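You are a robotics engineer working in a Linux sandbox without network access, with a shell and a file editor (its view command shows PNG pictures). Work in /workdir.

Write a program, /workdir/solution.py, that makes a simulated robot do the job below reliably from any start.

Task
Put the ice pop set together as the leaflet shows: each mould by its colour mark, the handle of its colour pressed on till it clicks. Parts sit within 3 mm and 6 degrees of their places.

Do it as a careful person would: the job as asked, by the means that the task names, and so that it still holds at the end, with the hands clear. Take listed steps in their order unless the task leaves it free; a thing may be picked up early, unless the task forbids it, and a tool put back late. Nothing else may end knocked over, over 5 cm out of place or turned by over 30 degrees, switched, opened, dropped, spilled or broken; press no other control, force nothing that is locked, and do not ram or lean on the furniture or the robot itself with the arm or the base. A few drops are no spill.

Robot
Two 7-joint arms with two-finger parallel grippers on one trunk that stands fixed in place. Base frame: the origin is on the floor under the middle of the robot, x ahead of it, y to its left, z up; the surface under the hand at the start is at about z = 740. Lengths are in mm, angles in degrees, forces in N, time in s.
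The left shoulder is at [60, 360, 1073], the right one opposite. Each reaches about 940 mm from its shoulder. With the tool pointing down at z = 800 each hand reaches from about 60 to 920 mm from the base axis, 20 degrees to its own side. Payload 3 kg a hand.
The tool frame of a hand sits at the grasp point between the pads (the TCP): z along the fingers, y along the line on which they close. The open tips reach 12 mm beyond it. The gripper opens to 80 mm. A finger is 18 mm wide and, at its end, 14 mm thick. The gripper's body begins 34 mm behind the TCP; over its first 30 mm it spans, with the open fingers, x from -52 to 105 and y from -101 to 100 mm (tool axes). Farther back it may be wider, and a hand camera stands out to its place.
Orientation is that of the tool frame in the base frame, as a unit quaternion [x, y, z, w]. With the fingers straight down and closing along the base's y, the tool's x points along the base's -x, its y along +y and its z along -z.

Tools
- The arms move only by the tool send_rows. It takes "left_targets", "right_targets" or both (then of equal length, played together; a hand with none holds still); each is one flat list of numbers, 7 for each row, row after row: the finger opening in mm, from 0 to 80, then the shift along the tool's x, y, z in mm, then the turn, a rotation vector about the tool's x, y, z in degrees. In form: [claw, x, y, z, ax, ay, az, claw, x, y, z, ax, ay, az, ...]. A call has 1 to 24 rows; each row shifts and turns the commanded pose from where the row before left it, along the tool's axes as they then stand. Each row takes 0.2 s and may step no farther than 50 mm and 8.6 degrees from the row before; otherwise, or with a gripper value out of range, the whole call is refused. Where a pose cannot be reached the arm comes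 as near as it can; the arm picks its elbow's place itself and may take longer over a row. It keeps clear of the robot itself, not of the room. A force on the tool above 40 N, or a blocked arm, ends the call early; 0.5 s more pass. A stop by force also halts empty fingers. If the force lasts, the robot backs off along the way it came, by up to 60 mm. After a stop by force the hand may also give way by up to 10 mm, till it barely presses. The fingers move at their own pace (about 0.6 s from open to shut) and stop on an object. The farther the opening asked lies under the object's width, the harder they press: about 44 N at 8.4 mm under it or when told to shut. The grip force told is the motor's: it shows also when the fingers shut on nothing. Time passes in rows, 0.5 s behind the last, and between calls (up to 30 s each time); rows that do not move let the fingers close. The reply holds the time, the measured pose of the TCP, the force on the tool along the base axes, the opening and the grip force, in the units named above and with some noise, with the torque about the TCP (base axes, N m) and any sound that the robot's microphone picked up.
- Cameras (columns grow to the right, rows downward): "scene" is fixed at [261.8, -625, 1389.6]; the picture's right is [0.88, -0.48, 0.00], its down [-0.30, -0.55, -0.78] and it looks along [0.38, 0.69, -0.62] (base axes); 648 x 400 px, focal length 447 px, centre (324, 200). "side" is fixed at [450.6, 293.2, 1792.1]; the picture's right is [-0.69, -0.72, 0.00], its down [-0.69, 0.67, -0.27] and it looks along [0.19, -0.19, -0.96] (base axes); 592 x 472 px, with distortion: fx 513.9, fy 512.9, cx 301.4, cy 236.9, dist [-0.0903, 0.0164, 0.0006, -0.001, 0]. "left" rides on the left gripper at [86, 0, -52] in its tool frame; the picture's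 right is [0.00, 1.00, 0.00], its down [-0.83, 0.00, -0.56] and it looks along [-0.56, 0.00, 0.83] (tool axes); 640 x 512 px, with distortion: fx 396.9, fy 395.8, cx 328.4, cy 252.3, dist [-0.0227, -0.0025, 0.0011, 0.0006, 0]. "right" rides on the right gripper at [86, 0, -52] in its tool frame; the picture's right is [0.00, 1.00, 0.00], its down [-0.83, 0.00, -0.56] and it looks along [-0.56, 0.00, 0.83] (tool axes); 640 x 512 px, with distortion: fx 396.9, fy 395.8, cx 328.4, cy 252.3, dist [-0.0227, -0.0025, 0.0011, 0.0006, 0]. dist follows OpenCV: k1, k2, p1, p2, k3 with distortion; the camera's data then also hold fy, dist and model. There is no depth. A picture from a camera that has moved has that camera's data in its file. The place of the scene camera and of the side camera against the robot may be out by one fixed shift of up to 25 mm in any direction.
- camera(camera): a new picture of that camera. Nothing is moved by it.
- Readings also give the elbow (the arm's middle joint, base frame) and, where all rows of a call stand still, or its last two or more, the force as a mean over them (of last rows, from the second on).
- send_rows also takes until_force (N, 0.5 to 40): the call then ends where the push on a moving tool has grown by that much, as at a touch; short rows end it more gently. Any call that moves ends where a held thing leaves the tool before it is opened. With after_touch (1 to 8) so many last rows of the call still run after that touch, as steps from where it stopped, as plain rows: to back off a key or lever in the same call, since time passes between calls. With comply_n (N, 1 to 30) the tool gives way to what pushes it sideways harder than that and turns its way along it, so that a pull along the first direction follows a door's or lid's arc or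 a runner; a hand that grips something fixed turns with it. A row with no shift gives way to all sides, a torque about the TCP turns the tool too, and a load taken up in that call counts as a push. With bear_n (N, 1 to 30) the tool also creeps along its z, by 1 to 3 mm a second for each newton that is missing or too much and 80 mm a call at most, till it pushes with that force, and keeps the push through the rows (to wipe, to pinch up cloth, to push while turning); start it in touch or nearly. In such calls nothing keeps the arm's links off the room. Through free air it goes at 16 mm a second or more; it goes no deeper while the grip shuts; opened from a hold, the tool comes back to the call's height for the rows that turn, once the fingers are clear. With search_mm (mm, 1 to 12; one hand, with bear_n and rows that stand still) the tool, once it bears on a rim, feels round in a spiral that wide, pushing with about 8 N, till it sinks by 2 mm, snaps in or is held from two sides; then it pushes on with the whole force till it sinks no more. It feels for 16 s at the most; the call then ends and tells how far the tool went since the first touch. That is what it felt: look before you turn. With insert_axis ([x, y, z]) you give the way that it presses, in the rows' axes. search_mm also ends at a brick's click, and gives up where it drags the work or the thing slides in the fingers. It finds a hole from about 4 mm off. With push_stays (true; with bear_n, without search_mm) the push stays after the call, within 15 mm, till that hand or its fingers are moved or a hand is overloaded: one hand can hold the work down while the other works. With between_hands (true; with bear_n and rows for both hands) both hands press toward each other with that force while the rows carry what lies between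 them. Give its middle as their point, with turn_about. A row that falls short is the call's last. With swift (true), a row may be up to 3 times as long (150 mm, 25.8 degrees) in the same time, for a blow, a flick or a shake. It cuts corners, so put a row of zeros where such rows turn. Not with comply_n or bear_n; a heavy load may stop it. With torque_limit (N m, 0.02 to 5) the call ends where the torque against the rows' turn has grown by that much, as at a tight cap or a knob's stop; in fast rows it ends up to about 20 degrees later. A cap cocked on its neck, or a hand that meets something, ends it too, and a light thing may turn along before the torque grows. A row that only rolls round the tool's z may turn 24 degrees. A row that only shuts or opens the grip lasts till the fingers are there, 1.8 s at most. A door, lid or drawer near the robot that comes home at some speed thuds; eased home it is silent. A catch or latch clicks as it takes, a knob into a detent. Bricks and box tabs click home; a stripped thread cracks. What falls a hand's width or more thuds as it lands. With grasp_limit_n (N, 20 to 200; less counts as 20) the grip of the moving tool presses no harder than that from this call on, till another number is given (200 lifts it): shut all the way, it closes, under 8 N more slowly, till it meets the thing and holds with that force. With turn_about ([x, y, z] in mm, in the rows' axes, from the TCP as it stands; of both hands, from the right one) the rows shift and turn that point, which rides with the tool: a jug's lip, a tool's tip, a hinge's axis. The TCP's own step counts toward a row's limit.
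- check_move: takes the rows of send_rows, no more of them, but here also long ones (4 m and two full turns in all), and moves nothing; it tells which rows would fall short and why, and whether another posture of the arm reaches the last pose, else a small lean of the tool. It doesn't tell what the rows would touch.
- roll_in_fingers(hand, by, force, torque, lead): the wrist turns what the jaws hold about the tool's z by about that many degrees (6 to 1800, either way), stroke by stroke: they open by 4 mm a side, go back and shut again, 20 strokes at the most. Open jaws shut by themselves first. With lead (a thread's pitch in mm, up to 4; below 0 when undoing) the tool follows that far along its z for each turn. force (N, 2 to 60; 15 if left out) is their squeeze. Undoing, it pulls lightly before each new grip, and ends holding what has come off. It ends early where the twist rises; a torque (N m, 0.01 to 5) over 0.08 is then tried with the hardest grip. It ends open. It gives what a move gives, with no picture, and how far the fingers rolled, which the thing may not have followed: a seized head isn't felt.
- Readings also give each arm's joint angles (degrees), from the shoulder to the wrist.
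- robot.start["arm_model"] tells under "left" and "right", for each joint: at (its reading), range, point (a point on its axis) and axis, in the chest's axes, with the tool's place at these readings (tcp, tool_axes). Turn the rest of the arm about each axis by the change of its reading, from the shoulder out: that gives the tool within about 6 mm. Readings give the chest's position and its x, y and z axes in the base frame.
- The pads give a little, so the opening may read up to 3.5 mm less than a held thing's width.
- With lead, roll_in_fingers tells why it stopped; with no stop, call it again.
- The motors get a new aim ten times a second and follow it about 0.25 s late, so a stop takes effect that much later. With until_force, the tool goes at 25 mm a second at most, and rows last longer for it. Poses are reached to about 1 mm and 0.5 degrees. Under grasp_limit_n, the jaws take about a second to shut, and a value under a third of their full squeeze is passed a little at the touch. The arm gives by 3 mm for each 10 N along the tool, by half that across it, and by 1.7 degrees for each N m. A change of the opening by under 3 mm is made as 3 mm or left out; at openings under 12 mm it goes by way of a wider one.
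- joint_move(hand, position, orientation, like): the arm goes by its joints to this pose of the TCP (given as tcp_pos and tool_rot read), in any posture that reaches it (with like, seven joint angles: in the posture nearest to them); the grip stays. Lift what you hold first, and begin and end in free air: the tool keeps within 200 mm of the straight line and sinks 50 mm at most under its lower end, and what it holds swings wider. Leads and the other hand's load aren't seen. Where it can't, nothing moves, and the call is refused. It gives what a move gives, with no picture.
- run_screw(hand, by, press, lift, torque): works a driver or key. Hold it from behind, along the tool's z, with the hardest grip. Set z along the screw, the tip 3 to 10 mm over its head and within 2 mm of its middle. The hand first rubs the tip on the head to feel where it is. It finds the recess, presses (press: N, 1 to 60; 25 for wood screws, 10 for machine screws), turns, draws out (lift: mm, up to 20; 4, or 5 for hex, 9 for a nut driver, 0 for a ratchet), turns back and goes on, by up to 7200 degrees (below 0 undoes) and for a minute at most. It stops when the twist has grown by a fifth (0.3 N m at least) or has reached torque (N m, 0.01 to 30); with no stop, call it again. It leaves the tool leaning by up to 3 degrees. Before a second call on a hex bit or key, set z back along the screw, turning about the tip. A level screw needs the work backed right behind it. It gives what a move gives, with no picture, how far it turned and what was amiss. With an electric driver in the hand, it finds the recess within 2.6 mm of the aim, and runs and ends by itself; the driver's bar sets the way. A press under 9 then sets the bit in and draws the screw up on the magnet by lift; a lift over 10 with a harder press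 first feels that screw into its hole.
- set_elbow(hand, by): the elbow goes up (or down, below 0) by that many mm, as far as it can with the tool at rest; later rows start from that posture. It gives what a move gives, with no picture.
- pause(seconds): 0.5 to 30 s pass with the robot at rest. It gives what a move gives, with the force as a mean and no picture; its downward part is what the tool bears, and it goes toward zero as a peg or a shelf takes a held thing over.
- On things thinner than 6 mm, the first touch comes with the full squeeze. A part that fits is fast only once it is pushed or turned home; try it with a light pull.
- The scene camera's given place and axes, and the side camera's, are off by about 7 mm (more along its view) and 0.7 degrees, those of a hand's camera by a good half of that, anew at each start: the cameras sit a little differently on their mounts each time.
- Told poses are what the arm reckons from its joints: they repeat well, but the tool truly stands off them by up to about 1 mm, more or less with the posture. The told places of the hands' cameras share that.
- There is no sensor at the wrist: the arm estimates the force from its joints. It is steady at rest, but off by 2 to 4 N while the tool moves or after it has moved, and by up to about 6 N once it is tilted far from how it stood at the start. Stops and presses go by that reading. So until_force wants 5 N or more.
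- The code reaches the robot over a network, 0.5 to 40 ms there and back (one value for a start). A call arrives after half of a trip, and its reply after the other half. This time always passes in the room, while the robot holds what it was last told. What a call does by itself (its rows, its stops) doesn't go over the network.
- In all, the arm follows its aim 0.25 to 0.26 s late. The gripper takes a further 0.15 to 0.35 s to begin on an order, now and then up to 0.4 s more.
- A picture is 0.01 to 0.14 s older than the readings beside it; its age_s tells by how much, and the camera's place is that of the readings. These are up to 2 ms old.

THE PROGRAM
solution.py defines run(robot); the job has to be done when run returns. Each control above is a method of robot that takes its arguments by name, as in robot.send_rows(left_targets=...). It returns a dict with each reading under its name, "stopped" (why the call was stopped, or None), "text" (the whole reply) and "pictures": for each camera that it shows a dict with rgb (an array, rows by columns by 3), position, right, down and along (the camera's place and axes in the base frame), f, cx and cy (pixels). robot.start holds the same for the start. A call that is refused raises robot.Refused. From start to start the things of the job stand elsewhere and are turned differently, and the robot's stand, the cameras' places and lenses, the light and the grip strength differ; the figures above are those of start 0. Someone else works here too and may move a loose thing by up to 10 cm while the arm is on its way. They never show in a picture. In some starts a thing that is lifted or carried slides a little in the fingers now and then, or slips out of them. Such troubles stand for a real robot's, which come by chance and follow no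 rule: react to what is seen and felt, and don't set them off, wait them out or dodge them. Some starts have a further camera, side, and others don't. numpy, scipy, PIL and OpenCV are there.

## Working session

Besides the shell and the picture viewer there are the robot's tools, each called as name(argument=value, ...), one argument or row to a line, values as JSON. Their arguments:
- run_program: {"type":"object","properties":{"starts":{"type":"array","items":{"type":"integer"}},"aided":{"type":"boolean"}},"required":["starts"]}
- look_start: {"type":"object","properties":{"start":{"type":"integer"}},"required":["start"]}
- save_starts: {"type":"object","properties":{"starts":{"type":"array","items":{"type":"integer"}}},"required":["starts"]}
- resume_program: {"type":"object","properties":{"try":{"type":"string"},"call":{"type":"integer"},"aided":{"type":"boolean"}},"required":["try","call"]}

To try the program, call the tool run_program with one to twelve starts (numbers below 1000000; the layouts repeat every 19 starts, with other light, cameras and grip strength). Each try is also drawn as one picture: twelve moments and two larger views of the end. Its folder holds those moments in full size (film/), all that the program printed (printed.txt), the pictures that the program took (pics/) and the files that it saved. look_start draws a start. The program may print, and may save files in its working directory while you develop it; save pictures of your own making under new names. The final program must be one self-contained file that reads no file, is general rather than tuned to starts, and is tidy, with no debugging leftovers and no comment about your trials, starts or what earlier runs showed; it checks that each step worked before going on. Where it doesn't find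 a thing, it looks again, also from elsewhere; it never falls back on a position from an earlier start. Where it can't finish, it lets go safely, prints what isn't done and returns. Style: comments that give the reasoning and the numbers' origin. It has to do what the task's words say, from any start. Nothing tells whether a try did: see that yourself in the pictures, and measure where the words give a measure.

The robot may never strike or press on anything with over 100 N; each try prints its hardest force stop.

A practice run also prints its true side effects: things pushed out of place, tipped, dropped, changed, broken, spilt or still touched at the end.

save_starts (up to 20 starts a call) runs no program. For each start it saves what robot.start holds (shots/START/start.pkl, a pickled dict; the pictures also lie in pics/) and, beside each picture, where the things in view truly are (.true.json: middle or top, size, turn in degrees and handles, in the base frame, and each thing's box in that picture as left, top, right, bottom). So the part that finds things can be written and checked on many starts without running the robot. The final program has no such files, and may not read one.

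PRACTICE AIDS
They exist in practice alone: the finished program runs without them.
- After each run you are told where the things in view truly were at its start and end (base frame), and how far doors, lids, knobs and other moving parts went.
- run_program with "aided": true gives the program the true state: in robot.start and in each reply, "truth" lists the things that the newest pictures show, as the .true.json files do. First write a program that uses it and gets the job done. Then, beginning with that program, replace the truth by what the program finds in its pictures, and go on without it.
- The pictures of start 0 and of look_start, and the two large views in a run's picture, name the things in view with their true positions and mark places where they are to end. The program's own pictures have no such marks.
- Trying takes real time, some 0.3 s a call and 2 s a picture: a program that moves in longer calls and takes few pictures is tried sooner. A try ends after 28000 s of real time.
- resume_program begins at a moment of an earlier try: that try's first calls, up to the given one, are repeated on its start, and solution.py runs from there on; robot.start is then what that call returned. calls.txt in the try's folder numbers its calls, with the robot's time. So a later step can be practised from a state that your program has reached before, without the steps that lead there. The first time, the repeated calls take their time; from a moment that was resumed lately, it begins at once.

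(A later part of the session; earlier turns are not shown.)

View /workdir/my/s1.png

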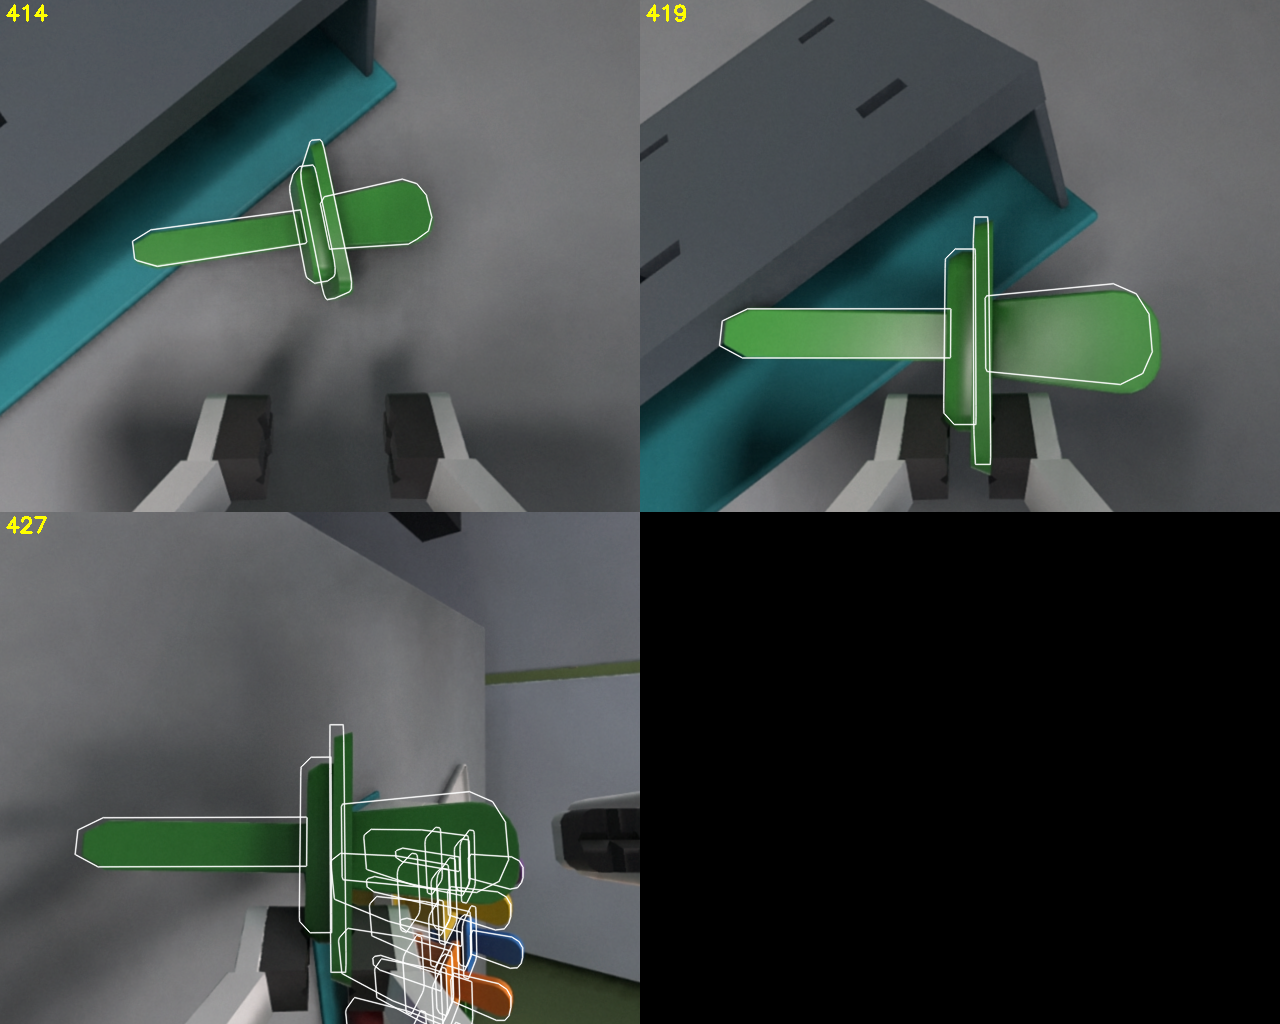

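```bash
cd /workdir; ls src; wc -l src/*.py; cat build.sh
```

```text
a_geometry.py
b_shapes.py
c_vision.py
d_arm.py
e_hand.py
f_world.py
g_plan.py
h_job.py
  135 src/a_geometry.py
  144 src/b_shapes.py
  444 src/c_vision.py
  100 src/d_arm.py
  219 src/e_hand.py
  150 src/f_world.py
  262 src/g_plan.py
  401 src/h_job.py
 1855 total
#!/bin/sh
# build.sh [final]
cd /workdir; cat src/[a-z]_*.py > solution.py
[ "$1" = final ] || cat dev/debug.py >> solution.py
python -m py_compile solution.py
```

```bash
cd /workdir; cat src/a_*.py src/b_*.py
```

```text
"""Put the ice pop set together: six moulds into the stand, then a handle clicked onto each.

The program keeps a model of the table. Parts are found by fitting their outlines to the colour
patches in the hand cameras' pictures; grasps, hand-overs and paths are checked against the model
before the arms move; and each step is checked by sight, by the jaws' opening or by sound.

Lengths are in mm, angles in degrees, forces in N. A pose is a 4 x 4 matrix. A box is the 4 x 4
matrix that maps the cube [-1, 1]^3 onto it, so `pose @ box` moves it.
"""
import functools
import itertools
from types import SimpleNamespace

import cv2
import numpy as np
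from scipy import ndimage
from scipy.optimize import least_squares, linear_sum_assignment
from scipy.sparse.csgraph import dijkstra
from scipy.spatial.transform import Rotation

inv = np.linalg.inv
norm = np.linalg.norm


# ---------------------------------------------------------------------------------------------
# Geometry
# ---------------------------------------------------------------------------------------------

def twist(six):
    """Pose(s) from a shift and a rotation vector."""
    six = np.asarray(six, float)
    out = np.tile(np.eye(4), six.shape[:-1] + (1, 1))
    turned = Rotation.from_rotvec(six[..., 3:].reshape(-1, 3), degrees=True).as_matrix()
    out[..., :3, :3] = turned.reshape(six.shape[:-1] + (3, 3))
    out[..., :3, 3] = six[..., :3]
    return out


def untwist(pose):
    """Shift and rotation vector of pose(s)."""
    vector = Rotation.from_matrix(pose[..., :3, :3].reshape(-1, 3, 3)).as_rotvec(degrees=True)
    return np.concatenate([pose[..., :3, 3], vector.reshape(pose.shape[:-2] + (3,))], -1)


def shift(x=0., y=0., z=0.):
    return twist([x, y, z, 0, 0, 0])


def turn(x=0., y=0., z=0.):
    return twist([0, 0, 0, x, y, z])


def frame(axes, origin):
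    """Pose from three axes that are at right angles but for rounding."""
    out = shift(*origin)
    out[:3, :3] = Rotation.from_matrix(np.transpose(axes)).as_matrix()
    return out


def flat(x, y, yaw):
    """Pose of something that stands on the table."""
    return twist([x, y, TABLE, 0, 0, yaw])


def moved(pose, points):
    return points @ np.swapaxes(pose[..., :3, :3], -1, -2) + pose[..., None, :3, 3]


def unit(vector):
    return vector / np.maximum(norm(vector, axis=-1, keepdims=True), 1e-9)


def apart(a, b):
    """Distance and angle between two poses."""
    six = untwist(inv(a) @ b)
    return norm(six[..., :3], axis=-1), norm(six[..., 3:], axis=-1)


CUBE = np.array(list(itertools.product((-1., 1.), repeat=3)))


def box(x0, x1, y0, y1, z0, z1):
    out = np.diag([abs(x1 - x0) / 2, abs(y1 - y0) / 2, abs(z1 - z0) / 2, 1])
    out[:3, 3] = (x0 + x1) / 2, (y0 + y1) / 2, (z0 + z1) / 2
    return out


def slab(width, depth, z0, z1):
    return box(-width / 2, width / 2, -depth / 2, depth / 2, z0, z1)


def grown(boxes, by):
    half = norm(boxes[:, :3, :3], axis=1)
    return boxes * np.c_[1 + by / half, np.ones(len(boxes))][:, None]


def clearance(groups, others, far=25.):
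    """Least gap between each group of boxes (groups x boxes x 4 x 4) and the other boxes.

    Below zero it is the depth of the overlap; gaps over `far` count as `far`. The gap of two boxes
    is the widest one along their 15 separating axes, which never overstates the true distance.
    """
    out = np.full(len(groups), float(far))
    if not len(others) or not len(groups):
        return out
    half = norm(others[:, :3, :3], axis=1)
    axes = others[:, :3, :3] / half[:, None]
    offsets = np.einsum('bij,bi->bj', axes, others[:, :3, 3])
    for first in range(0, len(groups), 400):
        chunk = groups[first:first + 400]
        local = np.tensordot(chunk[..., :3, 3], axes, ([2], [1])) - offsets
        rough = norm(np.maximum(np.abs(local) - half, 0), axis=-1)
        group, own, other = np.nonzero(rough - norm(chunk[..., :3, :3], axis=(2, 3))[..., None] < far)
        a, b = chunk[group, own], others[other]
        a_axes, b_axes = unit(np.swapaxes(a[:, :3, :3], 1, 2)), np.swapaxes(axes[other], 1, 2)
        crossed = np.cross(a_axes[:, :, None], b_axes[:, None]).reshape(-1, 9, 3)
        crossed = np.where(norm(crossed, axis=-1, keepdims=True) > 1e-4, unit(crossed), a_axes[:, :1])
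        tests = np.concatenate([a_axes, b_axes, crossed], 1)
        gaps = (np.abs(tests @ (a[:, :3, 3:] - b[:, :3, 3:]))[..., 0]
                - np.abs(tests @ a[:, :3, :3]).sum(-1) - np.abs(tests @ b[:, :3, :3]).sum(-1))
        np.minimum.at(out, first + group, gaps.max(1))
    return out


def first_hit(origin, rays, boxes):
    """Where each ray from `origin` first meets a box, in multiples of the ray (inf: nowhere)."""
    out = np.full(len(rays), np.inf)
    for back in inv(boxes) if len(boxes) else []:
        start = back[:3, :3] @ origin + back[:3, 3]
        steps = back[:3, :3] @ rays.T + 1e-12
        low, high = (-1 - start[:, None]) / steps, (1 - start[:, None]) / steps
        enter, leave = np.minimum(low, high).max(0), np.maximum(low, high).min(0)
        out = np.where((enter < leave) & (enter > 0), np.minimum(out, enter), out)
    return out



# ---------------------------------------------------------------------------------------------
# The set and the gripper. All sizes were measured in close pictures of the hand cameras.
# ---------------------------------------------------------------------------------------------

TABLE = 740.
# The table, and walls just short of the cupboards at its ends and of the wall behind it.
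ROOM = np.array([box(0, 1500, -1200, 1200, TABLE - 200, TABLE), box(1100, 1500, -1200, 1200, 0, 2000),
                 box(150, 1500, 740, 1200, 0, 2000), box(150, 1500, -1200, -740, 0, 2000)])
OVER_TABLE = [(300, 1000), (-560, 720), (TABLE + 2, TABLE + 150)]

# The leaflet's steps 2 and 3 put the moulds in in this order, and steps 4 and 5 the handles.
COLOURS = ('yellow', 'orange', 'red', 'purple', 'blue', 'green')
# Lowest and highest hue and least saturation, with the grey table taken as white. Gloss pales the
# parts, so the limits lie just above the saturation of the cream leaflet and the white stand.
HUES = {'red': (-16, 13, .24), 'orange': (13, 37, .25), 'yellow': (37, 66, .27), 'green': (101, 145, .18),
        'teal': (168, 198, .35), 'blue': (201, 234, .22), 'purple': (255, 315, .18)}


def rack(foot, top, height, thickness, pitch, hole):
    """Boxes of a foot plate, two end walls and a top plate with two rows of three holes."""
    xs = [-top[0] / 2, *(k * pitch[0] + side * hole[0] / 2 for k in (-1, 0, 1) for side in (-1, 1)), top[0] / 2]
    ys = [-top[1] / 2, *(k * pitch[1] + side * hole[1] / 2 for k in (-.5, .5) for side in (-1, 1)), top[1] / 2]
    return np.array([slab(*foot, 0, 4), box(xs[0], xs[0] + 4, ys[0], ys[-1], 0, height),
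                     box(xs[-1] - 4, xs[-1], ys[0], ys[-1], 0, height)]
                    + [box(xs[0], xs[-1], *ys[k:k + 2], height - thickness, height) for k in (0, 2, 4)]
                    + [box(*xs[k:k + 2], ys[0], ys[-1], height - thickness, height) for k in (0, 2, 4, 6)])


STAND_HEIGHT, DRAINER_HEIGHT, TRAY_HEIGHT = 70., 66., 14.
STAND = rack((236, 132), (224, 116), STAND_HEIGHT, 15, (72, 58), (47.4, 27.4))
DRAINER = rack((240, 150), (230, 130), DRAINER_HEIGHT, 12, (80, 70), (15, 6.5))
HOLES = np.array([[x, y, STAND_HEIGHT] for y in (29, -29) for x in (-72, 0, 72)])
MARKS = np.array([[x, y, STAND_HEIGHT] for y in (52, -52) for x in (-72, 0, 72)])
MARK_SIZE = (28, 8)
# The leaflet is an A3 board that leans back at 62 degrees from its foot, with a prop behind it.
BOARD_SIZE = (420, 297)
BOARD = turn(x=62)
LEAFLET = np.array([BOARD @ box(-213, 213, -3, 300, -60, 3), box(-213, 213, 70, 196, 0, 130),
                    box(-213, 213, 135, 180, 0, 266)])

# The gripper in its tool frame: palm, its upper half, the box on its back, the camera, its rod and the wrist.
GRIPPER = np.array([box(-21, 21, -101, 101, -62, -34), box(-30, 30, -103, 103, -100, -62),
                    box(-53, -29, -17, 17, -87, -49), shift(93, 0, -68) @ turn(y=-34) @ slab(28, 27, -14, 14),
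                    shift(56, 0, -87) @ turn(y=-22) @ slab(60, 12, -6, 6), box(-45, 45, -45, 45, -190, -100),
                    box(-32, 32, -104, 104, -160, -100)])
# One finger with its pad's face at y = 0: the tip, then the shank that slopes outwards.
FINGER = np.array([box(-9, 9, 0, 15, -8, 12), box(-10, 10, 3, 21, -16, -8), box(-10.5, 10.5, 6, 26, -35, -16)])
HAND_CAMERA = frame([[0, 1, 0], [-.827, 0, -.562], [-.562, 0, .827]], [86, 0, -52])
# Round a part the jaws open 6 mm a side, some four times the error of sight. They come to it, and
# leave it, on a straight line that is long enough to take the fingertips clear of it.
PLAY = 12.
STANDOFF = 55.


def gripper(*openings):
    """Boxes of the gripper with its fingers at each of the openings (numbers, or arrays of them)."""
    ones = [twist(np.multiply.outer(opening, [0, .5, 0, 0, 0, 0]))[..., None, :, :] @ FINGER for opening in openings]
    body = np.broadcast_to(GRIPPER, np.shape(openings[0]) + GRIPPER.shape)
    return np.concatenate(ones + [turn(z=180) @ one for one in ones] + [body], -3)


def rounded(width, depth, radius, z):
    """Corners of a level rectangle with rounded corners."""
    angles = np.radians([quarter + step for quarter in (0, 90, 180, 270) for step in (0, 30, 60, 90)])
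    centres = np.repeat([[1, 1], [-1, 1], [-1, -1], [1, -1]], 4, 0) * (np.array([width, depth]) / 2 - radius)
    return np.c_[centres + radius * np.c_[np.cos(angles), np.sin(angles)], np.full(16, z)]


def blade(thickness, *profile):
    """Corners of a flat piece from its widths at several heights."""
    return np.array([[x * width / 2, y * thickness / 2, z] for width, z in profile for x in (1, -1) for y in (1, -1)])


# How the jaws can close on a part: along its y, x or z.
ACROSS_DEPTH, ACROSS_WIDTH = turn(y=180), turn(z=90) @ turn(y=180)
ACROSS_HEIGHT = frame([[0, -1, 0], [0, 0, 1], [-1, 0, 0]], [0, 0, 0])


class Shape:
    """A kind of part. Its origin is its middle, z points up once it is in place, x is its wide side.
    Half a turn about z leaves both kinds as they are.

    pieces: convex pieces for the outline; boxes: the same, roughly; seat: height of its middle over
    the stand's top when it is in place; gaps: how far above that it may be let go; hover: how far
    above that it clears its neighbours; holds: rows of (where the pads touch, how the jaws close,
    width there, first and last lean about the jaws' line, how far the TCP may stay back, cost).
    """

    def __init__(self, name, pieces, boxes, seat, gaps, hover, holds):
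        self.name, self.pieces, self.boxes = name, pieces, np.array(boxes)
        self.seat, self.gaps, self.hover = seat, gaps, hover
        self.points = self.spread_points()
        # A grasp is the tool's pose in the part's frame. Hand-overs use only the plain ones.
        grasps = np.rec.array(
            [(turn(z=half) @ shift(*spot) @ across @ turn(y=lean) @ turn(z=flip) @ shift(z=-back),
              width, back, cost + back / 40, back == backs[0] and lean % 30 == 0)
             for spot, across, width, (first, last), backs, cost in holds
             for half, flip, lean, back in itertools.product((0, 180), (0, 180), range(first, last + 1, 15), backs)],
            dtype=[('pose', float, (4, 4)), ('width', float), ('back', float), ('cost', float), ('plain', bool)])
        self.grasps = grasps[clearance(grasps.pose[:, None] @ gripper(grasps.width + 4), self.boxes) > .5]

    def spread_points(self):
        """160 points spread evenly over the body, for the coarse search."""
        spread = []
        for body in self.boxes:
            counts = np.maximum(2, np.round(np.diag(body)[:3] / 3.)).astype(int)
            grid = np.array(list(itertools.product(*(np.linspace(-.9, .9, n) for n in counts))))
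            spread.append(moved(body, grid[np.abs(grid).max(1) > .89]))
        spread = np.vstack(spread)
        chosen, distance = [0], np.inf
        while len(chosen) < 160:
            distance = np.minimum(distance, norm(spread - spread[chosen[-1]], axis=1))
            chosen.append(distance.argmax())
        return spread[chosen]


# A tapered cup with a straight collar, and the flange that rests on the stand. It is let go while
# the taper still has play in the hole, so that it centres itself instead of dragging the stand.
MOULD = Shape('mould',
              [np.vstack([rounded(36, 18, 2.7, -45), rounded(46, 26, 4.6, 4.5), rounded(46, 26, 4.6, 45)]),
               np.vstack([rounded(52, 32.4, 5, 17), rounded(52, 32.4, 5, 20)])],
              [slab(40, 21, -45, -22), slab(44, 25, -22, 0), slab(46, 26, 0, 45), slab(52, 32, 17, 20)],
              seat=-17., gaps=(14, 20, 26, 32), hover=110.,
              holds=[((0, 0, 34), ACROSS_WIDTH, 46, (0, 105), (0, 8, 11, 14), 0),
                     ((0, 0, 35), ACROSS_DEPTH, 26, (0, 105), (0, 8), 0),
                     ((0, 0, 2), ACROSS_WIDTH, 46, (60, 135), (0, 10, 15), .3),
                     ((0, 0, 2), ACROSS_DEPTH, 26, (60, 135), (0, 8), .3),
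                     ((0, 0, -32), ACROSS_WIDTH, 42, (75, 180), (0, 5), .6),
                     ((0, 0, -32), ACROSS_DEPTH, 23, (75, 180), (0, 5), .4)])
# Stick, plug, cap and tab. Faces hold better than edges; the cap's end is for tight corners.
HANDLE = Shape('handle',
               [blade(3, (6, -53), (12, -47), (12, 4)),
                np.vstack([rounded(36.4, 17, 3, 3), rounded(41, 21.4, 5, 5.3), rounded(41, 21.4, 5, 10.2)]),
                np.vstack([rounded(54, 33.8, 5.3, 10), rounded(54, 33.8, 5.3, 13)]),
                blade(8, (18, 13), (24, 44.5), (19, 50), (9, 52.7))],
               [slab(12, 3, -53, 3), slab(41, 21, 3, 10), slab(53, 33, 10, 13), slab(23, 8, 13, 52)],
               seat=19., gaps=(0,), hover=125.,
               holds=[((0, 0, 37), ACROSS_DEPTH, 8, (0, 105), (0, 6), 0),
                      ((0, 0, 35), ACROSS_WIDTH, 23, (0, 120), (0, 5, 8, 10), .6),
                      *(((0, 0, z), across, width, (60, 180), (0, 6), cost) for z in (-14, -27, -40)
                        for across, width, cost in ((ACROSS_DEPTH, 3, .1), (ACROSS_WIDTH, 12, .4))),
                      ((23, 0, 8), ACROSS_HEIGHT, 10, (-90, 90), (3, 6), .8)])
```

```bash
cd /workdir; cat src/c_*.py
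```

```text
# ---------------------------------------------------------------------------------------------
# Seeing
# ---------------------------------------------------------------------------------------------

# A true fit scores about 0.9 or more; shadows and gloss can take that down to 0.75.
GOOD_FIT, FAIR_FIT = .88, .7


class Camera:
    """What is learnt about a hand camera: its colour cast and how it sits on its mount."""

    def __init__(self):
        self.gains = None
        self.error = np.zeros(6)


class View:
    """One picture, freed of distortion and colour cast, with the boxes of the robot's own parts and
    the (part, pose) of what its hands held at that time."""

    def __init__(self, picture, camera, robot, loads=()):
        self.camera, self.robot, self.loads = camera, robot, loads
        self.told = frame([picture['right'], picture['down'], picture['along']], picture['position'])
        self.focal = np.array([picture['f'], picture.get('fy', picture['f'])])
        self.centre = np.array([picture['cx'], picture['cy']])
        lens = np.array([[self.focal[0], 0, self.centre[0]], [0, self.focal[1], self.centre[1]], [0, 0, 1]])
        rgb = cv2.undistort(np.ascontiguousarray(picture['rgb']), lens, np.array(picture.get('dist', np.zeros(5)), float))
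        self.size = np.array(rgb.shape[1::-1])
        self.firmness = np.zeros((3, 3))      # how firmly a fit to the stand has fixed its place
        if camera.gains is None:
            # A camera's first picture looks down, so most of its pale pixels are grey table.
            high, low = rgb.max(2), rgb.min(2)
            grey = np.median(rgb[(low > .7 * high) & (high > 50) & (high < 230)], 0)
            camera.gains = grey.mean() / grey
        self.rgb = np.clip(rgb * camera.gains, 0, 255).astype(np.uint8)
        hue, saturation, value = cv2.split(cv2.cvtColor(
            cv2.GaussianBlur(self.rgb.astype(np.float32) / 255, (0, 0), .8), cv2.COLOR_RGB2HSV))
        hue = (hue + 30) % 360 - 30
        # The least chroma, 4 % of full scale, is above the grain in dark shadows.
        self.masks = {name: (hue > low) & (hue <= high) & (saturation > least) & (saturation * value > .04)
                      for name, (low, high, least) in HUES.items()}
        # The drainer's grey is bluish, but its chroma stays under 8 %.
        self.masks['blue'] &= (saturation > .42) | (saturation * value > .1)
        self.masks['dark'] = value < .12
        self.masks['any'] = np.any([self.masks[colour] for colour in COLOURS], 0)
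        self.masks['pale'] = (saturation < .2) & (value > .45)

    @property
    def pose(self):
        return self.told @ twist(self.camera.error)

    def pixels(self, local):
        return local[..., :2] / np.maximum(local[..., 2:], 5) * self.focal + self.centre

    def project(self, points):
        return self.pixels(moved(inv(self.pose), points))

    def rays(self, pixels):
        return np.c_[(pixels - self.centre) / self.focal, np.ones(len(pixels))] @ self.pose[:3, :3].T

    def inside(self, pixels, border=4):
        return ((pixels > border) & (pixels < self.size - 1 - border)).all(-1)

    def sees(self, points, blockers):
        """Which points are in the picture and not behind one of the boxes."""
        seen = self.inside(self.project(points))
        origin = self.pose[:3, 3]
        seen[seen] = first_hit(origin, points[seen] - origin, blockers) > .995
        return seen

    def at(self, image, pixels):
        column, row = np.moveaxis(np.clip(np.round(pixels), 0, self.size - 1).astype(int), -1, 0)
        return image[row, column]

    def silhouette(self, pieces, pose, grow=0):
        image = np.zeros(self.size[::-1], np.uint8)
        for piece in pieces:
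            corners = np.clip(self.project(moved(pose, piece)), -2000, 3000)
            cv2.fillConvexPoly(image, cv2.convexHull(np.round(corners * 8).astype(np.int32)), 1, shift=3)
        return cv2.dilate(image, np.ones((2 * grow + 1,) * 2, np.uint8)) > 0


class Sight:
    """A view prepared for one thing: the pixels of its colour, what may hide it, and the pixels
    that tell nothing because something else of the same colour is there. `slack` is how far the
    view's place may be out (the arms are true to about 1 mm), and `offset` how far the thing
    therefore seems shifted in it."""

    def __init__(self, view, colour, blockers, twins=(), slack=1.):
        self.view, self.blockers, self.slack, self.offset = view, blockers, slack, np.zeros(3)
        self.twins = np.zeros(view.size[::-1], bool)
        for pieces, pose in twins:
            self.twins |= view.silhouette(pieces, pose, grow=3)
        self.mask = view.masks[colour] & ~self.twins
        self.unsure = self.twins | (view.masks['any'] & ~view.masks[colour])
        self.soft = cv2.GaussianBlur(view.masks[colour].astype(np.float32), (0, 0), .8)

    def outline(self, pieces, pose):
        """Points of the visible outline, 3 px apart: in the thing's frame, in the picture, and normals."""
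        to_camera = inv(self.view.pose) @ pose
        hulls, found = [], []
        for piece in pieces:
            local = moved(to_camera, piece)
            if local[:, 2].min() < 20:
                continue
            corners = self.view.pixels(local)
            start = cv2.convexHull(corners.astype(np.float32), returnPoints=False)[:, 0]
            end = np.roll(start, -1)
            sides = corners[end] - corners[start]
            lengths, normals = norm(sides, axis=1), unit(sides[:, ::-1] * [1, -1])
            hulls.append((normals, (normals * corners[start]).sum(1)))
            ends = np.cumsum(lengths)
            way = np.arange(1.5, ends[-1], max(3, ends[-1] / 250))
            side = np.searchsorted(ends, way)
            share = (1 - (ends[side] - way) / lengths[side])[:, None]
            points = piece[start[side]] * (1 - share) + piece[end[side]] * share
            found.append(np.c_[points, self.view.pixels(moved(to_camera, points)), normals[side]])
        kept = [np.zeros((0, 7))]
        for own, rows in enumerate(found):
            for normals, offsets in hulls[:own] + hulls[own + 1:]:
                for out in (0, 3):
                    rows = rows[((rows[:, 3:5] + out * rows[:, 5:]) @ normals.T - offsets).max(1) > .3]
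            kept.append(rows)
        rows = np.vstack(kept)
        rows = rows[self.view.sees(moved(pose, rows[:, :3]), self.blockers)
                    & ~self.view.at(self.twins, rows[:, 3:5] + 2 * rows[:, 5:])]
        return rows[:, :3], rows[:, 3:5], rows[:, 5:]

    def edges(self, pieces, pose, reach):
        """Outline points, where the picture has their edge, its normals, and how many were sought."""
        points, pixels, normals = self.outline(pieces, shift(*self.offset) @ pose)

        def across(image, steps):
            spots = pixels[:, None] + steps[..., None] * normals[:, None]
            return ndimage.map_coordinates(image, [spots[..., 1], spots[..., 0]], float, order=1, mode='nearest')

        # The nearest place where the colour ends ...
        steps = np.arange(-reach - .5, reach + .6, .5)
        mask = across(self.soft, steps[None])
        fall = mask[:, :-2] - mask[:, 2:]
        best = np.argmax(np.minimum(fall, .4) - np.abs(steps[1:-1]) * .003 + fall * .1, 1)
        rough = steps[1:-1][best]
        # ... and, finer than a pixel, where the inner and the outer colour are mixed half and half.
        colours = np.stack([across(self.view.rgb[..., k], rough[:, None] + np.arange(-3, 3.1, .5))
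                            for k in range(3)], -1)
        outer = colours[:, -2:].mean(1, keepdims=True)
        contrast = colours[:, :2].mean(1, keepdims=True) - outer
        share = np.clip(((colours - outer) * contrast).sum(-1) / np.maximum((contrast ** 2).sum(-1), 1), 0, 1)
        fine = np.where(norm(contrast[:, 0], axis=1) > 25, np.clip(share.sum(1) * .5 - 3.25, -1.5, 1.5), 0)
        good = fall[np.arange(len(best)), best] > .28
        return points[good], (pixels + (rough + fine)[:, None] * normals)[good], normals[good], len(points)

    def overlap(self, shape, pose):
        """Areas in mm^2: where the part shows as expected, where it is missing, and what sticks out."""
        view, pose = self.view, shift(*self.offset) @ pose
        origin = view.pose[:3, 3]
        depth = (inv(view.pose) @ pose)[2, 3]
        if depth < 40:
            return np.zeros(3)
        drawn = view.silhouette(shape.pieces, pose)
        # Deep shadow tells nothing, nor does a gleam that has the colour all round it.
        filled = self.mask.astype(np.uint8)
        cv2.drawContours(filled, cv2.findContours(filled, cv2.RETR_EXTERNAL, cv2.CHAIN_APPROX_SIMPLE)[0], -1, 1, cv2.FILLED)
        core = ndimage.binary_erosion(drawn) & (filled == 0) & ~self.unsure & ~view.masks['dark']
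        missing = np.argwhere(core[::2, ::2])[:, ::-1] * 2
        rays = view.rays(missing)
        hidden = first_hit(origin, rays, self.blockers) < np.minimum(first_hit(origin, rays, pose @ shape.boxes), depth + 55)
        shown = drawn & self.mask
        _, patches = cv2.connectedComponents(self.mask.astype(np.uint8))
        beyond = ~view.silhouette(shape.pieces, pose, grow=2) & np.isin(patches, np.unique(patches[shown]))
        return np.array([shown.sum(), 4 * (~hidden & view.inside(missing)).sum(), beyond.sum()]) * (depth / view.focal[0]) ** 2


def refine(pieces, pose, sights, reach=8., spread=(20, 20, 20, 20, 20, 20), pivot=None, anchor=False):
    """Fit a pose so that the outline lies on the pictures' edges.

    `spread` says how far the pose may be out, along and about the axes of `pivot`. With `anchor`
    each view is then moved to agree with it, so that later fits are measured from this thing.
    Returns the pose and the share of the visible outline that has its edge within 1.5 px or 0.5 mm.
    """
    pivot = pose if pivot is None else pivot
    fixed, six = inv(pivot) @ pose, np.zeros(6)
    stiffness, axes = np.diag(1 / np.square(spread)), pivot[:3, :3]
    for sight in sights:
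        sight.offset = np.zeros(3)
    for count in range(9):
        pose = pivot @ twist(six) @ fixed
        within = max(3., reach * .65 ** count)
        normal, pull, close, sought, links = stiffness.copy(), -stiffness @ six, 0, 0, []
        for sight in sights:
            points, targets, normals, tried = sight.edges(pieces, pose, within)
            view = sight.view
            to_camera = inv(view.pose) @ pivot
            levers = moved(twist(six) @ fixed, points)
            local = moved(to_camera, levers)
            misses = ((targets - view.pixels(local)) * normals).sum(1)
            scaled = normals * view.focal / local[:, 2:]
            rates = np.c_[scaled, -(scaled * local[:, :2]).sum(1) / local[:, 2]] @ to_camera[:3, :3]
            rates = np.c_[rates, np.cross(levers - six[:3], rates) * np.pi / 180]
            left = misses - rates[:, :3] @ axes.T @ sight.offset
            weights = .3 / (1 + (left / max(.7, within / 3)) ** 2)
            block, push = rates.T @ (rates * weights[:, None]), rates.T @ (weights * misses)
            # The view's own offset is eliminated here and follows from the pose's step below.
            give = inv(block[:3, :3] + np.eye(3) / sight.slack ** 2 + axes.T @ view.firmness @ axes)
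            normal += block - block[:, :3] @ give @ block[:3]
            pull += push - block[:, :3] @ give @ push[:3]
            links.append((sight, give, block[:3], push[:3]))
            close += (np.abs(left) < np.maximum(1.5, .5 * view.focal[0] / local[:, 2])).sum()
            sought += tried
        step = np.linalg.solve(normal, pull)
        six = six + step
        for sight, give, block, push in links:
            sight.offset = axes @ give @ (push - block @ step)
    for sight, _, block, _ in links if anchor else ():
        sight.view.told, sight.view.firmness = shift(*-sight.offset) @ sight.view.told, axes @ block[:, :3] @ axes.T
    return pivot @ twist(six) @ fixed, close / max(sought, 30)


def agreement(shape, pose, sights):
    """How well a pose explains the colour patches (0 to 1), and how much of the part shows, in mm^2."""
    shown, missing, beyond = np.sum([sight.overlap(shape, pose) for sight in sights], 0)
    return shown / (shown + missing + beyond + 1), shown


def likely_spots(sights, region):
    """Middles of the places in the region where several views agree on the colour, largest first."""
    axes = [np.arange(low, high, 6.) for low, high in region]
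    grid = np.stack(np.meshgrid(*axes, indexing='ij'), -1).reshape(-1, 3)
    shows = []
    for sight in sights:
        pixels = sight.view.project(grid)
        wide = cv2.dilate(sight.mask.astype(np.uint8), np.ones((7, 7), np.uint8)) > 0
        shows.append(sight.view.inside(pixels) & sight.view.at(wide, pixels))
    chosen = np.flatnonzero(np.sum(shows, 0) >= 2)
    votes = np.zeros(len(chosen))
    for sight, shown in zip(sights, shows):
        seen = sight.view.sees(grid[chosen], sight.blockers) & ~sight.view.at(sight.unsure, sight.view.project(grid[chosen]))
        votes += np.where(shown[chosen], 1., -2.) * seen
    solid = np.zeros(len(grid))
    solid[chosen] = np.where(votes >= 2, votes, 0)
    solid = solid.reshape([len(axis) for axis in axes])
    labels, count = ndimage.label(solid, np.ones((3, 3, 3)))
    names = np.arange(1, count + 1)
    names = names[np.argsort(-ndimage.sum(solid, labels, names))]
    return [np.array(region)[:, 0] + 6 * np.array(ndimage.center_of_mass(solid, labels, name))
            for name in names[:3] if (labels == name).sum() >= 12]


def coarse_poses(shape, spot, sights):
    """The best few poses near a spot, from many orientations pulled onto the colour patches."""
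    poses = shift(*spot) @ np.array(
        [turn(z=yaw) @ turn(x=tilt) @ turn(z=roll) for tilt, yaws, rolls in
         ((0, 1, 8), (45, 8, 4), (85, 16, 4), (108, 16, 4), (145, 6, 3), (180, 1, 4))
         for yaw in np.arange(yaws) * 360 / yaws for roll in np.arange(rolls) * 180 / rolls])
    prepared = []
    for sight in sights:
        view = sight.view
        origin, middle = view.pose[:3, 3], view.project(spot[None])[0]
        scale = norm(spot - origin) / view.focal[0]
        _, patches, stats, centres = cv2.connectedComponentsWithStats(sight.mask.astype(np.uint8))
        near = np.flatnonzero((norm(centres - middle, axis=1) * scale < 55) & (stats[:, 4] * scale ** 2 > 40))
        pixels = np.argwhere(np.isin(patches, near[near > 0]))[:, ::-1]
        if len(pixels) < 40:
            continue
        # For each pixel the nearest one of the colour, and (coarser) the depth of what may hide the part.
        nearest = np.stack(ndimage.distance_transform_edt(~sight.mask, return_distances=False, return_indices=True)[::-1], -1)
        coarse = np.stack(np.meshgrid(*(np.arange(0, size + 3, 4) for size in view.size)), -1)
        front = first_hit(origin, view.rays(coarse.reshape(-1, 2)), sight.blockers).reshape(coarse.shape[:2])
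        prepared.append((len(pixels), sight, pixels[np.linspace(0, len(pixels) - 1, 60).astype(int)], nearest, front))
    prepared = sorted(prepared, key=lambda entry: -entry[0])[:4]
    if not prepared:
        return []
    for keep in (300, 300, 300, 100, 100, 100, 40, 40, 40, 40, 40, 16):
        normal, pull, cost = np.tile(np.diag([.3] * 3 + [.1] * 3), (len(poses), 1, 1)), np.zeros((len(poses), 6)), 0
        for _, sight, pixels, nearest, front in prepared:
            view = sight.view
            to_camera = inv(view.pose) @ poses
            local = moved(to_camera, shape.points)
            drawn = view.pixels(local)
            cell = np.clip(drawn / 4 + .5, 0, np.array(front.shape[::-1]) - 1).astype(int)
            seen = view.inside(drawn) & ~view.at(sight.unsure, drawn) & (front[cell[..., 1], cell[..., 0]] > local[..., 2] - 4)
            # Points of the part are pulled into the patch, and pixels of the patch pull their nearest point.
            closest = ((drawn ** 2).sum(-1)[:, None] - 2 * pixels @ np.swapaxes(drawn, 1, 2)).argmin(2)
            which = np.c_[np.tile(np.arange(len(shape.points)), (len(poses), 1)), closest]
            local = np.take_along_axis(local, which[..., None], 1)
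            goals = np.concatenate([view.at(nearest, drawn), np.broadcast_to(pixels, closest.shape + (2,))], 1)
            gaps = (goals - view.pixels(local)) / view.focal * local[..., 2:]
            misses = np.maximum(0, norm(gaps, axis=-1) - np.r_[np.full(len(shape.points), .7), np.full(len(pixels), 2.5)])
            counts = np.c_[seen, np.full(closest.shape, 2.5)]
            cost = cost + (counts * np.log1p((misses / 2) ** 2)).sum(1)
            weights = counts * np.where(misses > 0, 1, .02) / (1 + (misses / 10) ** 2)
            ways = unit(gaps)
            rates = np.concatenate([ways, -(ways * local[..., :2]).sum(-1, keepdims=True) / local[..., 2:]], -1) @ to_camera[:, :3, :3]
            rates = np.concatenate([rates, np.cross(shape.points[which], rates) * np.pi / 180], -1)
            normal += np.swapaxes(rates, 1, 2) @ (rates * weights[..., None])
            pull += (rates * (weights * misses)[..., None]).sum(1)
        cost = cost + 20 * np.maximum(0, TABLE - 3 - moved(poses, shape.points)[..., 2].min(1))
        poses = (poses @ twist(np.linalg.solve(normal, pull[..., None])[..., 0] * 1.3))[np.argsort(cost)[:keep]]
    distinct = []
    for pose in poses:
        if all(change(pose, other) > 10 for other in distinct):
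            distinct.append(pose)
    return distinct[:4]


def change(pose, other):
    """Roughly how far any point of a part moves between two poses, half turns about z aside."""
    distance, angle = apart(pose, np.array([other, other @ turn(z=180)]))
    return (distance + angle * .7).min()


def best_fit(shape, guesses, sights, **options):
    """Refine the guesses until one fits well. Returns the best pose and its score (0 to 1), or (None, 0)."""
    best, best_score = None, 0.
    for guess in guesses:
        pose, on_edges = refine(shape.pieces, guess, sights, **options)
        explained, area = agreement(shape, pose, sights)
        # From the side a part shows 2000 to 4000 mm^2; a glimpse of under 400 proves little.
        score = explained * (.5 + .5 * on_edges) * min(1, area / 400)
        if score > best_score:
            best, best_score = pose, score
        if best_score > GOOD_FIT:
            break
    return best, best_score


def search(shape, sights):
    """The part's pose anywhere on the table and its score, or (None, 0)."""
    best = (None, 0.)
    for spot in likely_spots(sights, OVER_TABLE):
        near = [sight for sight in sights if sight.view.inside(sight.view.project(spot[None]), -40)[0]]
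        best = max(best, best_fit(shape, coarse_poses(shape, spot, near), near), key=lambda fit: fit[1])
        if best[1] > GOOD_FIT:
            break
    return best


PLAN_GRID = np.stack(np.meshgrid(np.arange(350, 1000, 2.5), np.arange(-650, 650, 2.5), indexing='ij'), -1)


def plan_map(views, name, height):
    """The table seen from above at a height: how many views show a pixel of that mask at each place."""
    points = np.dstack([PLAN_GRID, np.full(PLAN_GRID.shape[:2], TABLE + height)]).reshape(-1, 3)
    total = np.zeros(len(points), np.float32)
    for view in views:
        pixels = view.project(points)
        total += view.inside(pixels) & view.at(view.masks[name], pixels)
    return total.reshape(PLAN_GRID.shape[:2])


def match_plan(layers):
    """Place on the table at which the rectangles of all layers collect most of their maps.

    layers: (map, [(x, y, width, depth, weight), ...]). The pattern must be the same after half a turn.
    """
    cells = np.stack(np.meshgrid(*[np.arange(-60, 61) * 2.5] * 2, indexing='ij'), -1)
    best = (-np.inf,)
    for yaw in np.arange(0, 180, 2.):
        local = cells @ turn(z=yaw)[:2, :2]
        total = 0
        for image, rectangles in layers:
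            kernel = sum(weight * np.clip((np.array([width, depth]) / 2 - np.abs(local - [x, y])).min(-1) / 2.5 + .5, 0, 1)
                         for x, y, width, depth, weight in rectangles)
            total = total + cv2.filter2D(image, -1, kernel.astype(np.float32), borderType=cv2.BORDER_CONSTANT)
        best = max(best, (total.max(), *PLAN_GRID.reshape(-1, 2)[total.argmax()], yaw))
    return flat(*best[1:])


MARK_PIECES = [mark + [[x * MARK_SIZE[0] / 2, y * MARK_SIZE[1] / 2, 0] for x in (1, -1) for y in (1, -1)] for mark in MARKS]
FOOT_PIECES = [np.vstack([rounded(240, 150, 2, 0), rounded(240, 150, 2, 3.5)])]
# Stand and drainer lie flat on the table: only their place and turn are unknown.
ON_TABLE = (20, 20, .3, .1, .1, 10)


def spot_stand(views):
    """Rough pose of the stand: six coloured marks, each with a white rim."""
    colour = [(x, y, width, depth, weight) for x, y, _ in MARKS for width, depth, weight in ((30, 10, 1.5), (56, 14, -.5))]
    white = [(x, y, 30, 10, .5) for x in (-36, 36, -101, 101) for y in (52, -52)] + [(0, 0, 220, 14, .25)]
    return match_plan([(plan_map(views, 'any', STAND_HEIGHT), colour), (plan_map(views, 'pale', STAND_HEIGHT), white)])


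def spot_drainer(views, stand):
    """Rough pose of the drainer: its teal foot plate, which cannot show where its dark top is."""
    foot, top = plan_map(views, 'teal', 3), plan_map(views, 'teal', DRAINER_HEIGHT)
    local = moved(inv(stand), np.dstack([PLAN_GRID, np.zeros(foot.shape)]))
    foot[(np.abs(local[..., :2]) < [128, 76]).all(-1)] = 0
    return match_plan([(foot, [(0, 0, 240, 150, 1.5), (0, 0, 256, 166, -.5)]), (top, [(0, 0, 230, 130, -1)])])


def spot_leaflet(views, blockers):
    """Pose of the leaflet's foot: where the rim of its white board is brighter than what lies beside it."""
    width, length = BOARD_SIZE
    along, up = np.linspace(-width / 2 + 15, width / 2 - 15, 20), np.linspace(15, length - 15, 10)
    rim = np.array([[x, 0, 0, 0, -1, 0] for x in along] + [[x, length, 0, 0, 1, 0] for x in along]
                   + [[side * width / 2, y, 0, side, 0, 0] for side in (1, -1) for y in up])
    whites = [np.log(cv2.blur(view.rgb.min(2).astype(np.float32), (3, 3)) + 20) for view in views]
    # It faces the robot from behind the stand. A coarse grid over all such places, then finer ones.
    best = np.array([880., 30, -90])
    for span, steps, gap in (((150, 200, 24), (31, 41, 13), 8), ((12, 80, 4), (9, 41, 9), 4), ((3, 4, 1), (7, 9, 5), 2)):
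        places = best + np.array(list(itertools.product(*map(np.linspace, np.negative(span), span, steps))))
        boards = twist(np.insert(places, [2, 2, 2], [TABLE, 0, 0], 1)) @ BOARD
        score = 0
        for view, white in zip(views, whites):
            inner, outer = (view.pixels(moved(inv(view.pose) @ boards, rim[:, :3] + way * rim[:, 3:])) for way in (-gap, gap))
            covered = view.silhouette([moved(one, CUBE) for one in (*view.robot, *blockers)], np.eye(4), grow=4)
            seen = view.inside(inner) & view.inside(outer) & ~view.at(covered, inner) & ~view.at(covered, outer)
            score = score + (seen * np.clip(view.at(white, inner) - view.at(white, outer), -.25, .25)).sum(1)
        best = places[score.argmax()]
    return flat(*best)


def read_marks(stand, sights):
    """The hole that belongs to each colour, or None unless each mark shows a colour of its own."""
    counts = np.zeros((len(COLOURS), len(MARKS)))
    for sight in sights:
        for number, mark in enumerate(MARKS):
            points = moved(stand, mark + [[x, y, .5] for x in range(-10, 11, 4) for y in (-1.5, 1.5)])
            pixels = sight.view.project(points[sight.view.sees(points, sight.blockers)])
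            counts[:, number] += [sight.view.at(sight.view.masks[colour], pixels).sum() for colour in COLOURS]
    colours, holes = linear_sum_assignment(counts, maximize=True)
    if (counts[colours, holes] > np.maximum(5, .3 * counts[:, holes].sum(0))).sum() < 5:
        return None
    return {COLOURS[colour]: HOLES[hole] for colour, hole in zip(colours, holes)}


def calibrate(camera, stand, sights):
    """Find how the camera sits on its mount from its views of the stand's marks; returns the stand."""
    for reach in (12, 6, 3, 3):
        found = [(sight.view, *sight.edges(MARK_PIECES, stand, reach)[:3]) for sight in sights]

        def misses(six_six):
            error, place = twist(six_six[:6]), stand @ twist([*six_six[6:8], 0, 0, 0, six_six[8]])
            off = [((view.pixels(moved(inv(view.told @ error) @ place, points)) - targets) * normals).sum(1)
                   for view, points, targets, normals in found]
            # The mount is out by about 4 mm and 0.4 degrees. As the arm's own error is the same for
            # all points of a view, the many points must not outweigh that.
            return np.concatenate([np.concatenate(off) * .15, six_six[:6] / [4, 4, 6, .4, .4, .4] * .5])

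        answer = least_squares(misses, np.r_[camera.error, 0, 0, 0], loss='soft_l1', f_scale=.3).x
        camera.error = answer[:6]
        stand = stand @ twist([*answer[6:8], 0, 0, 0, answer[8]])
    return stand
```

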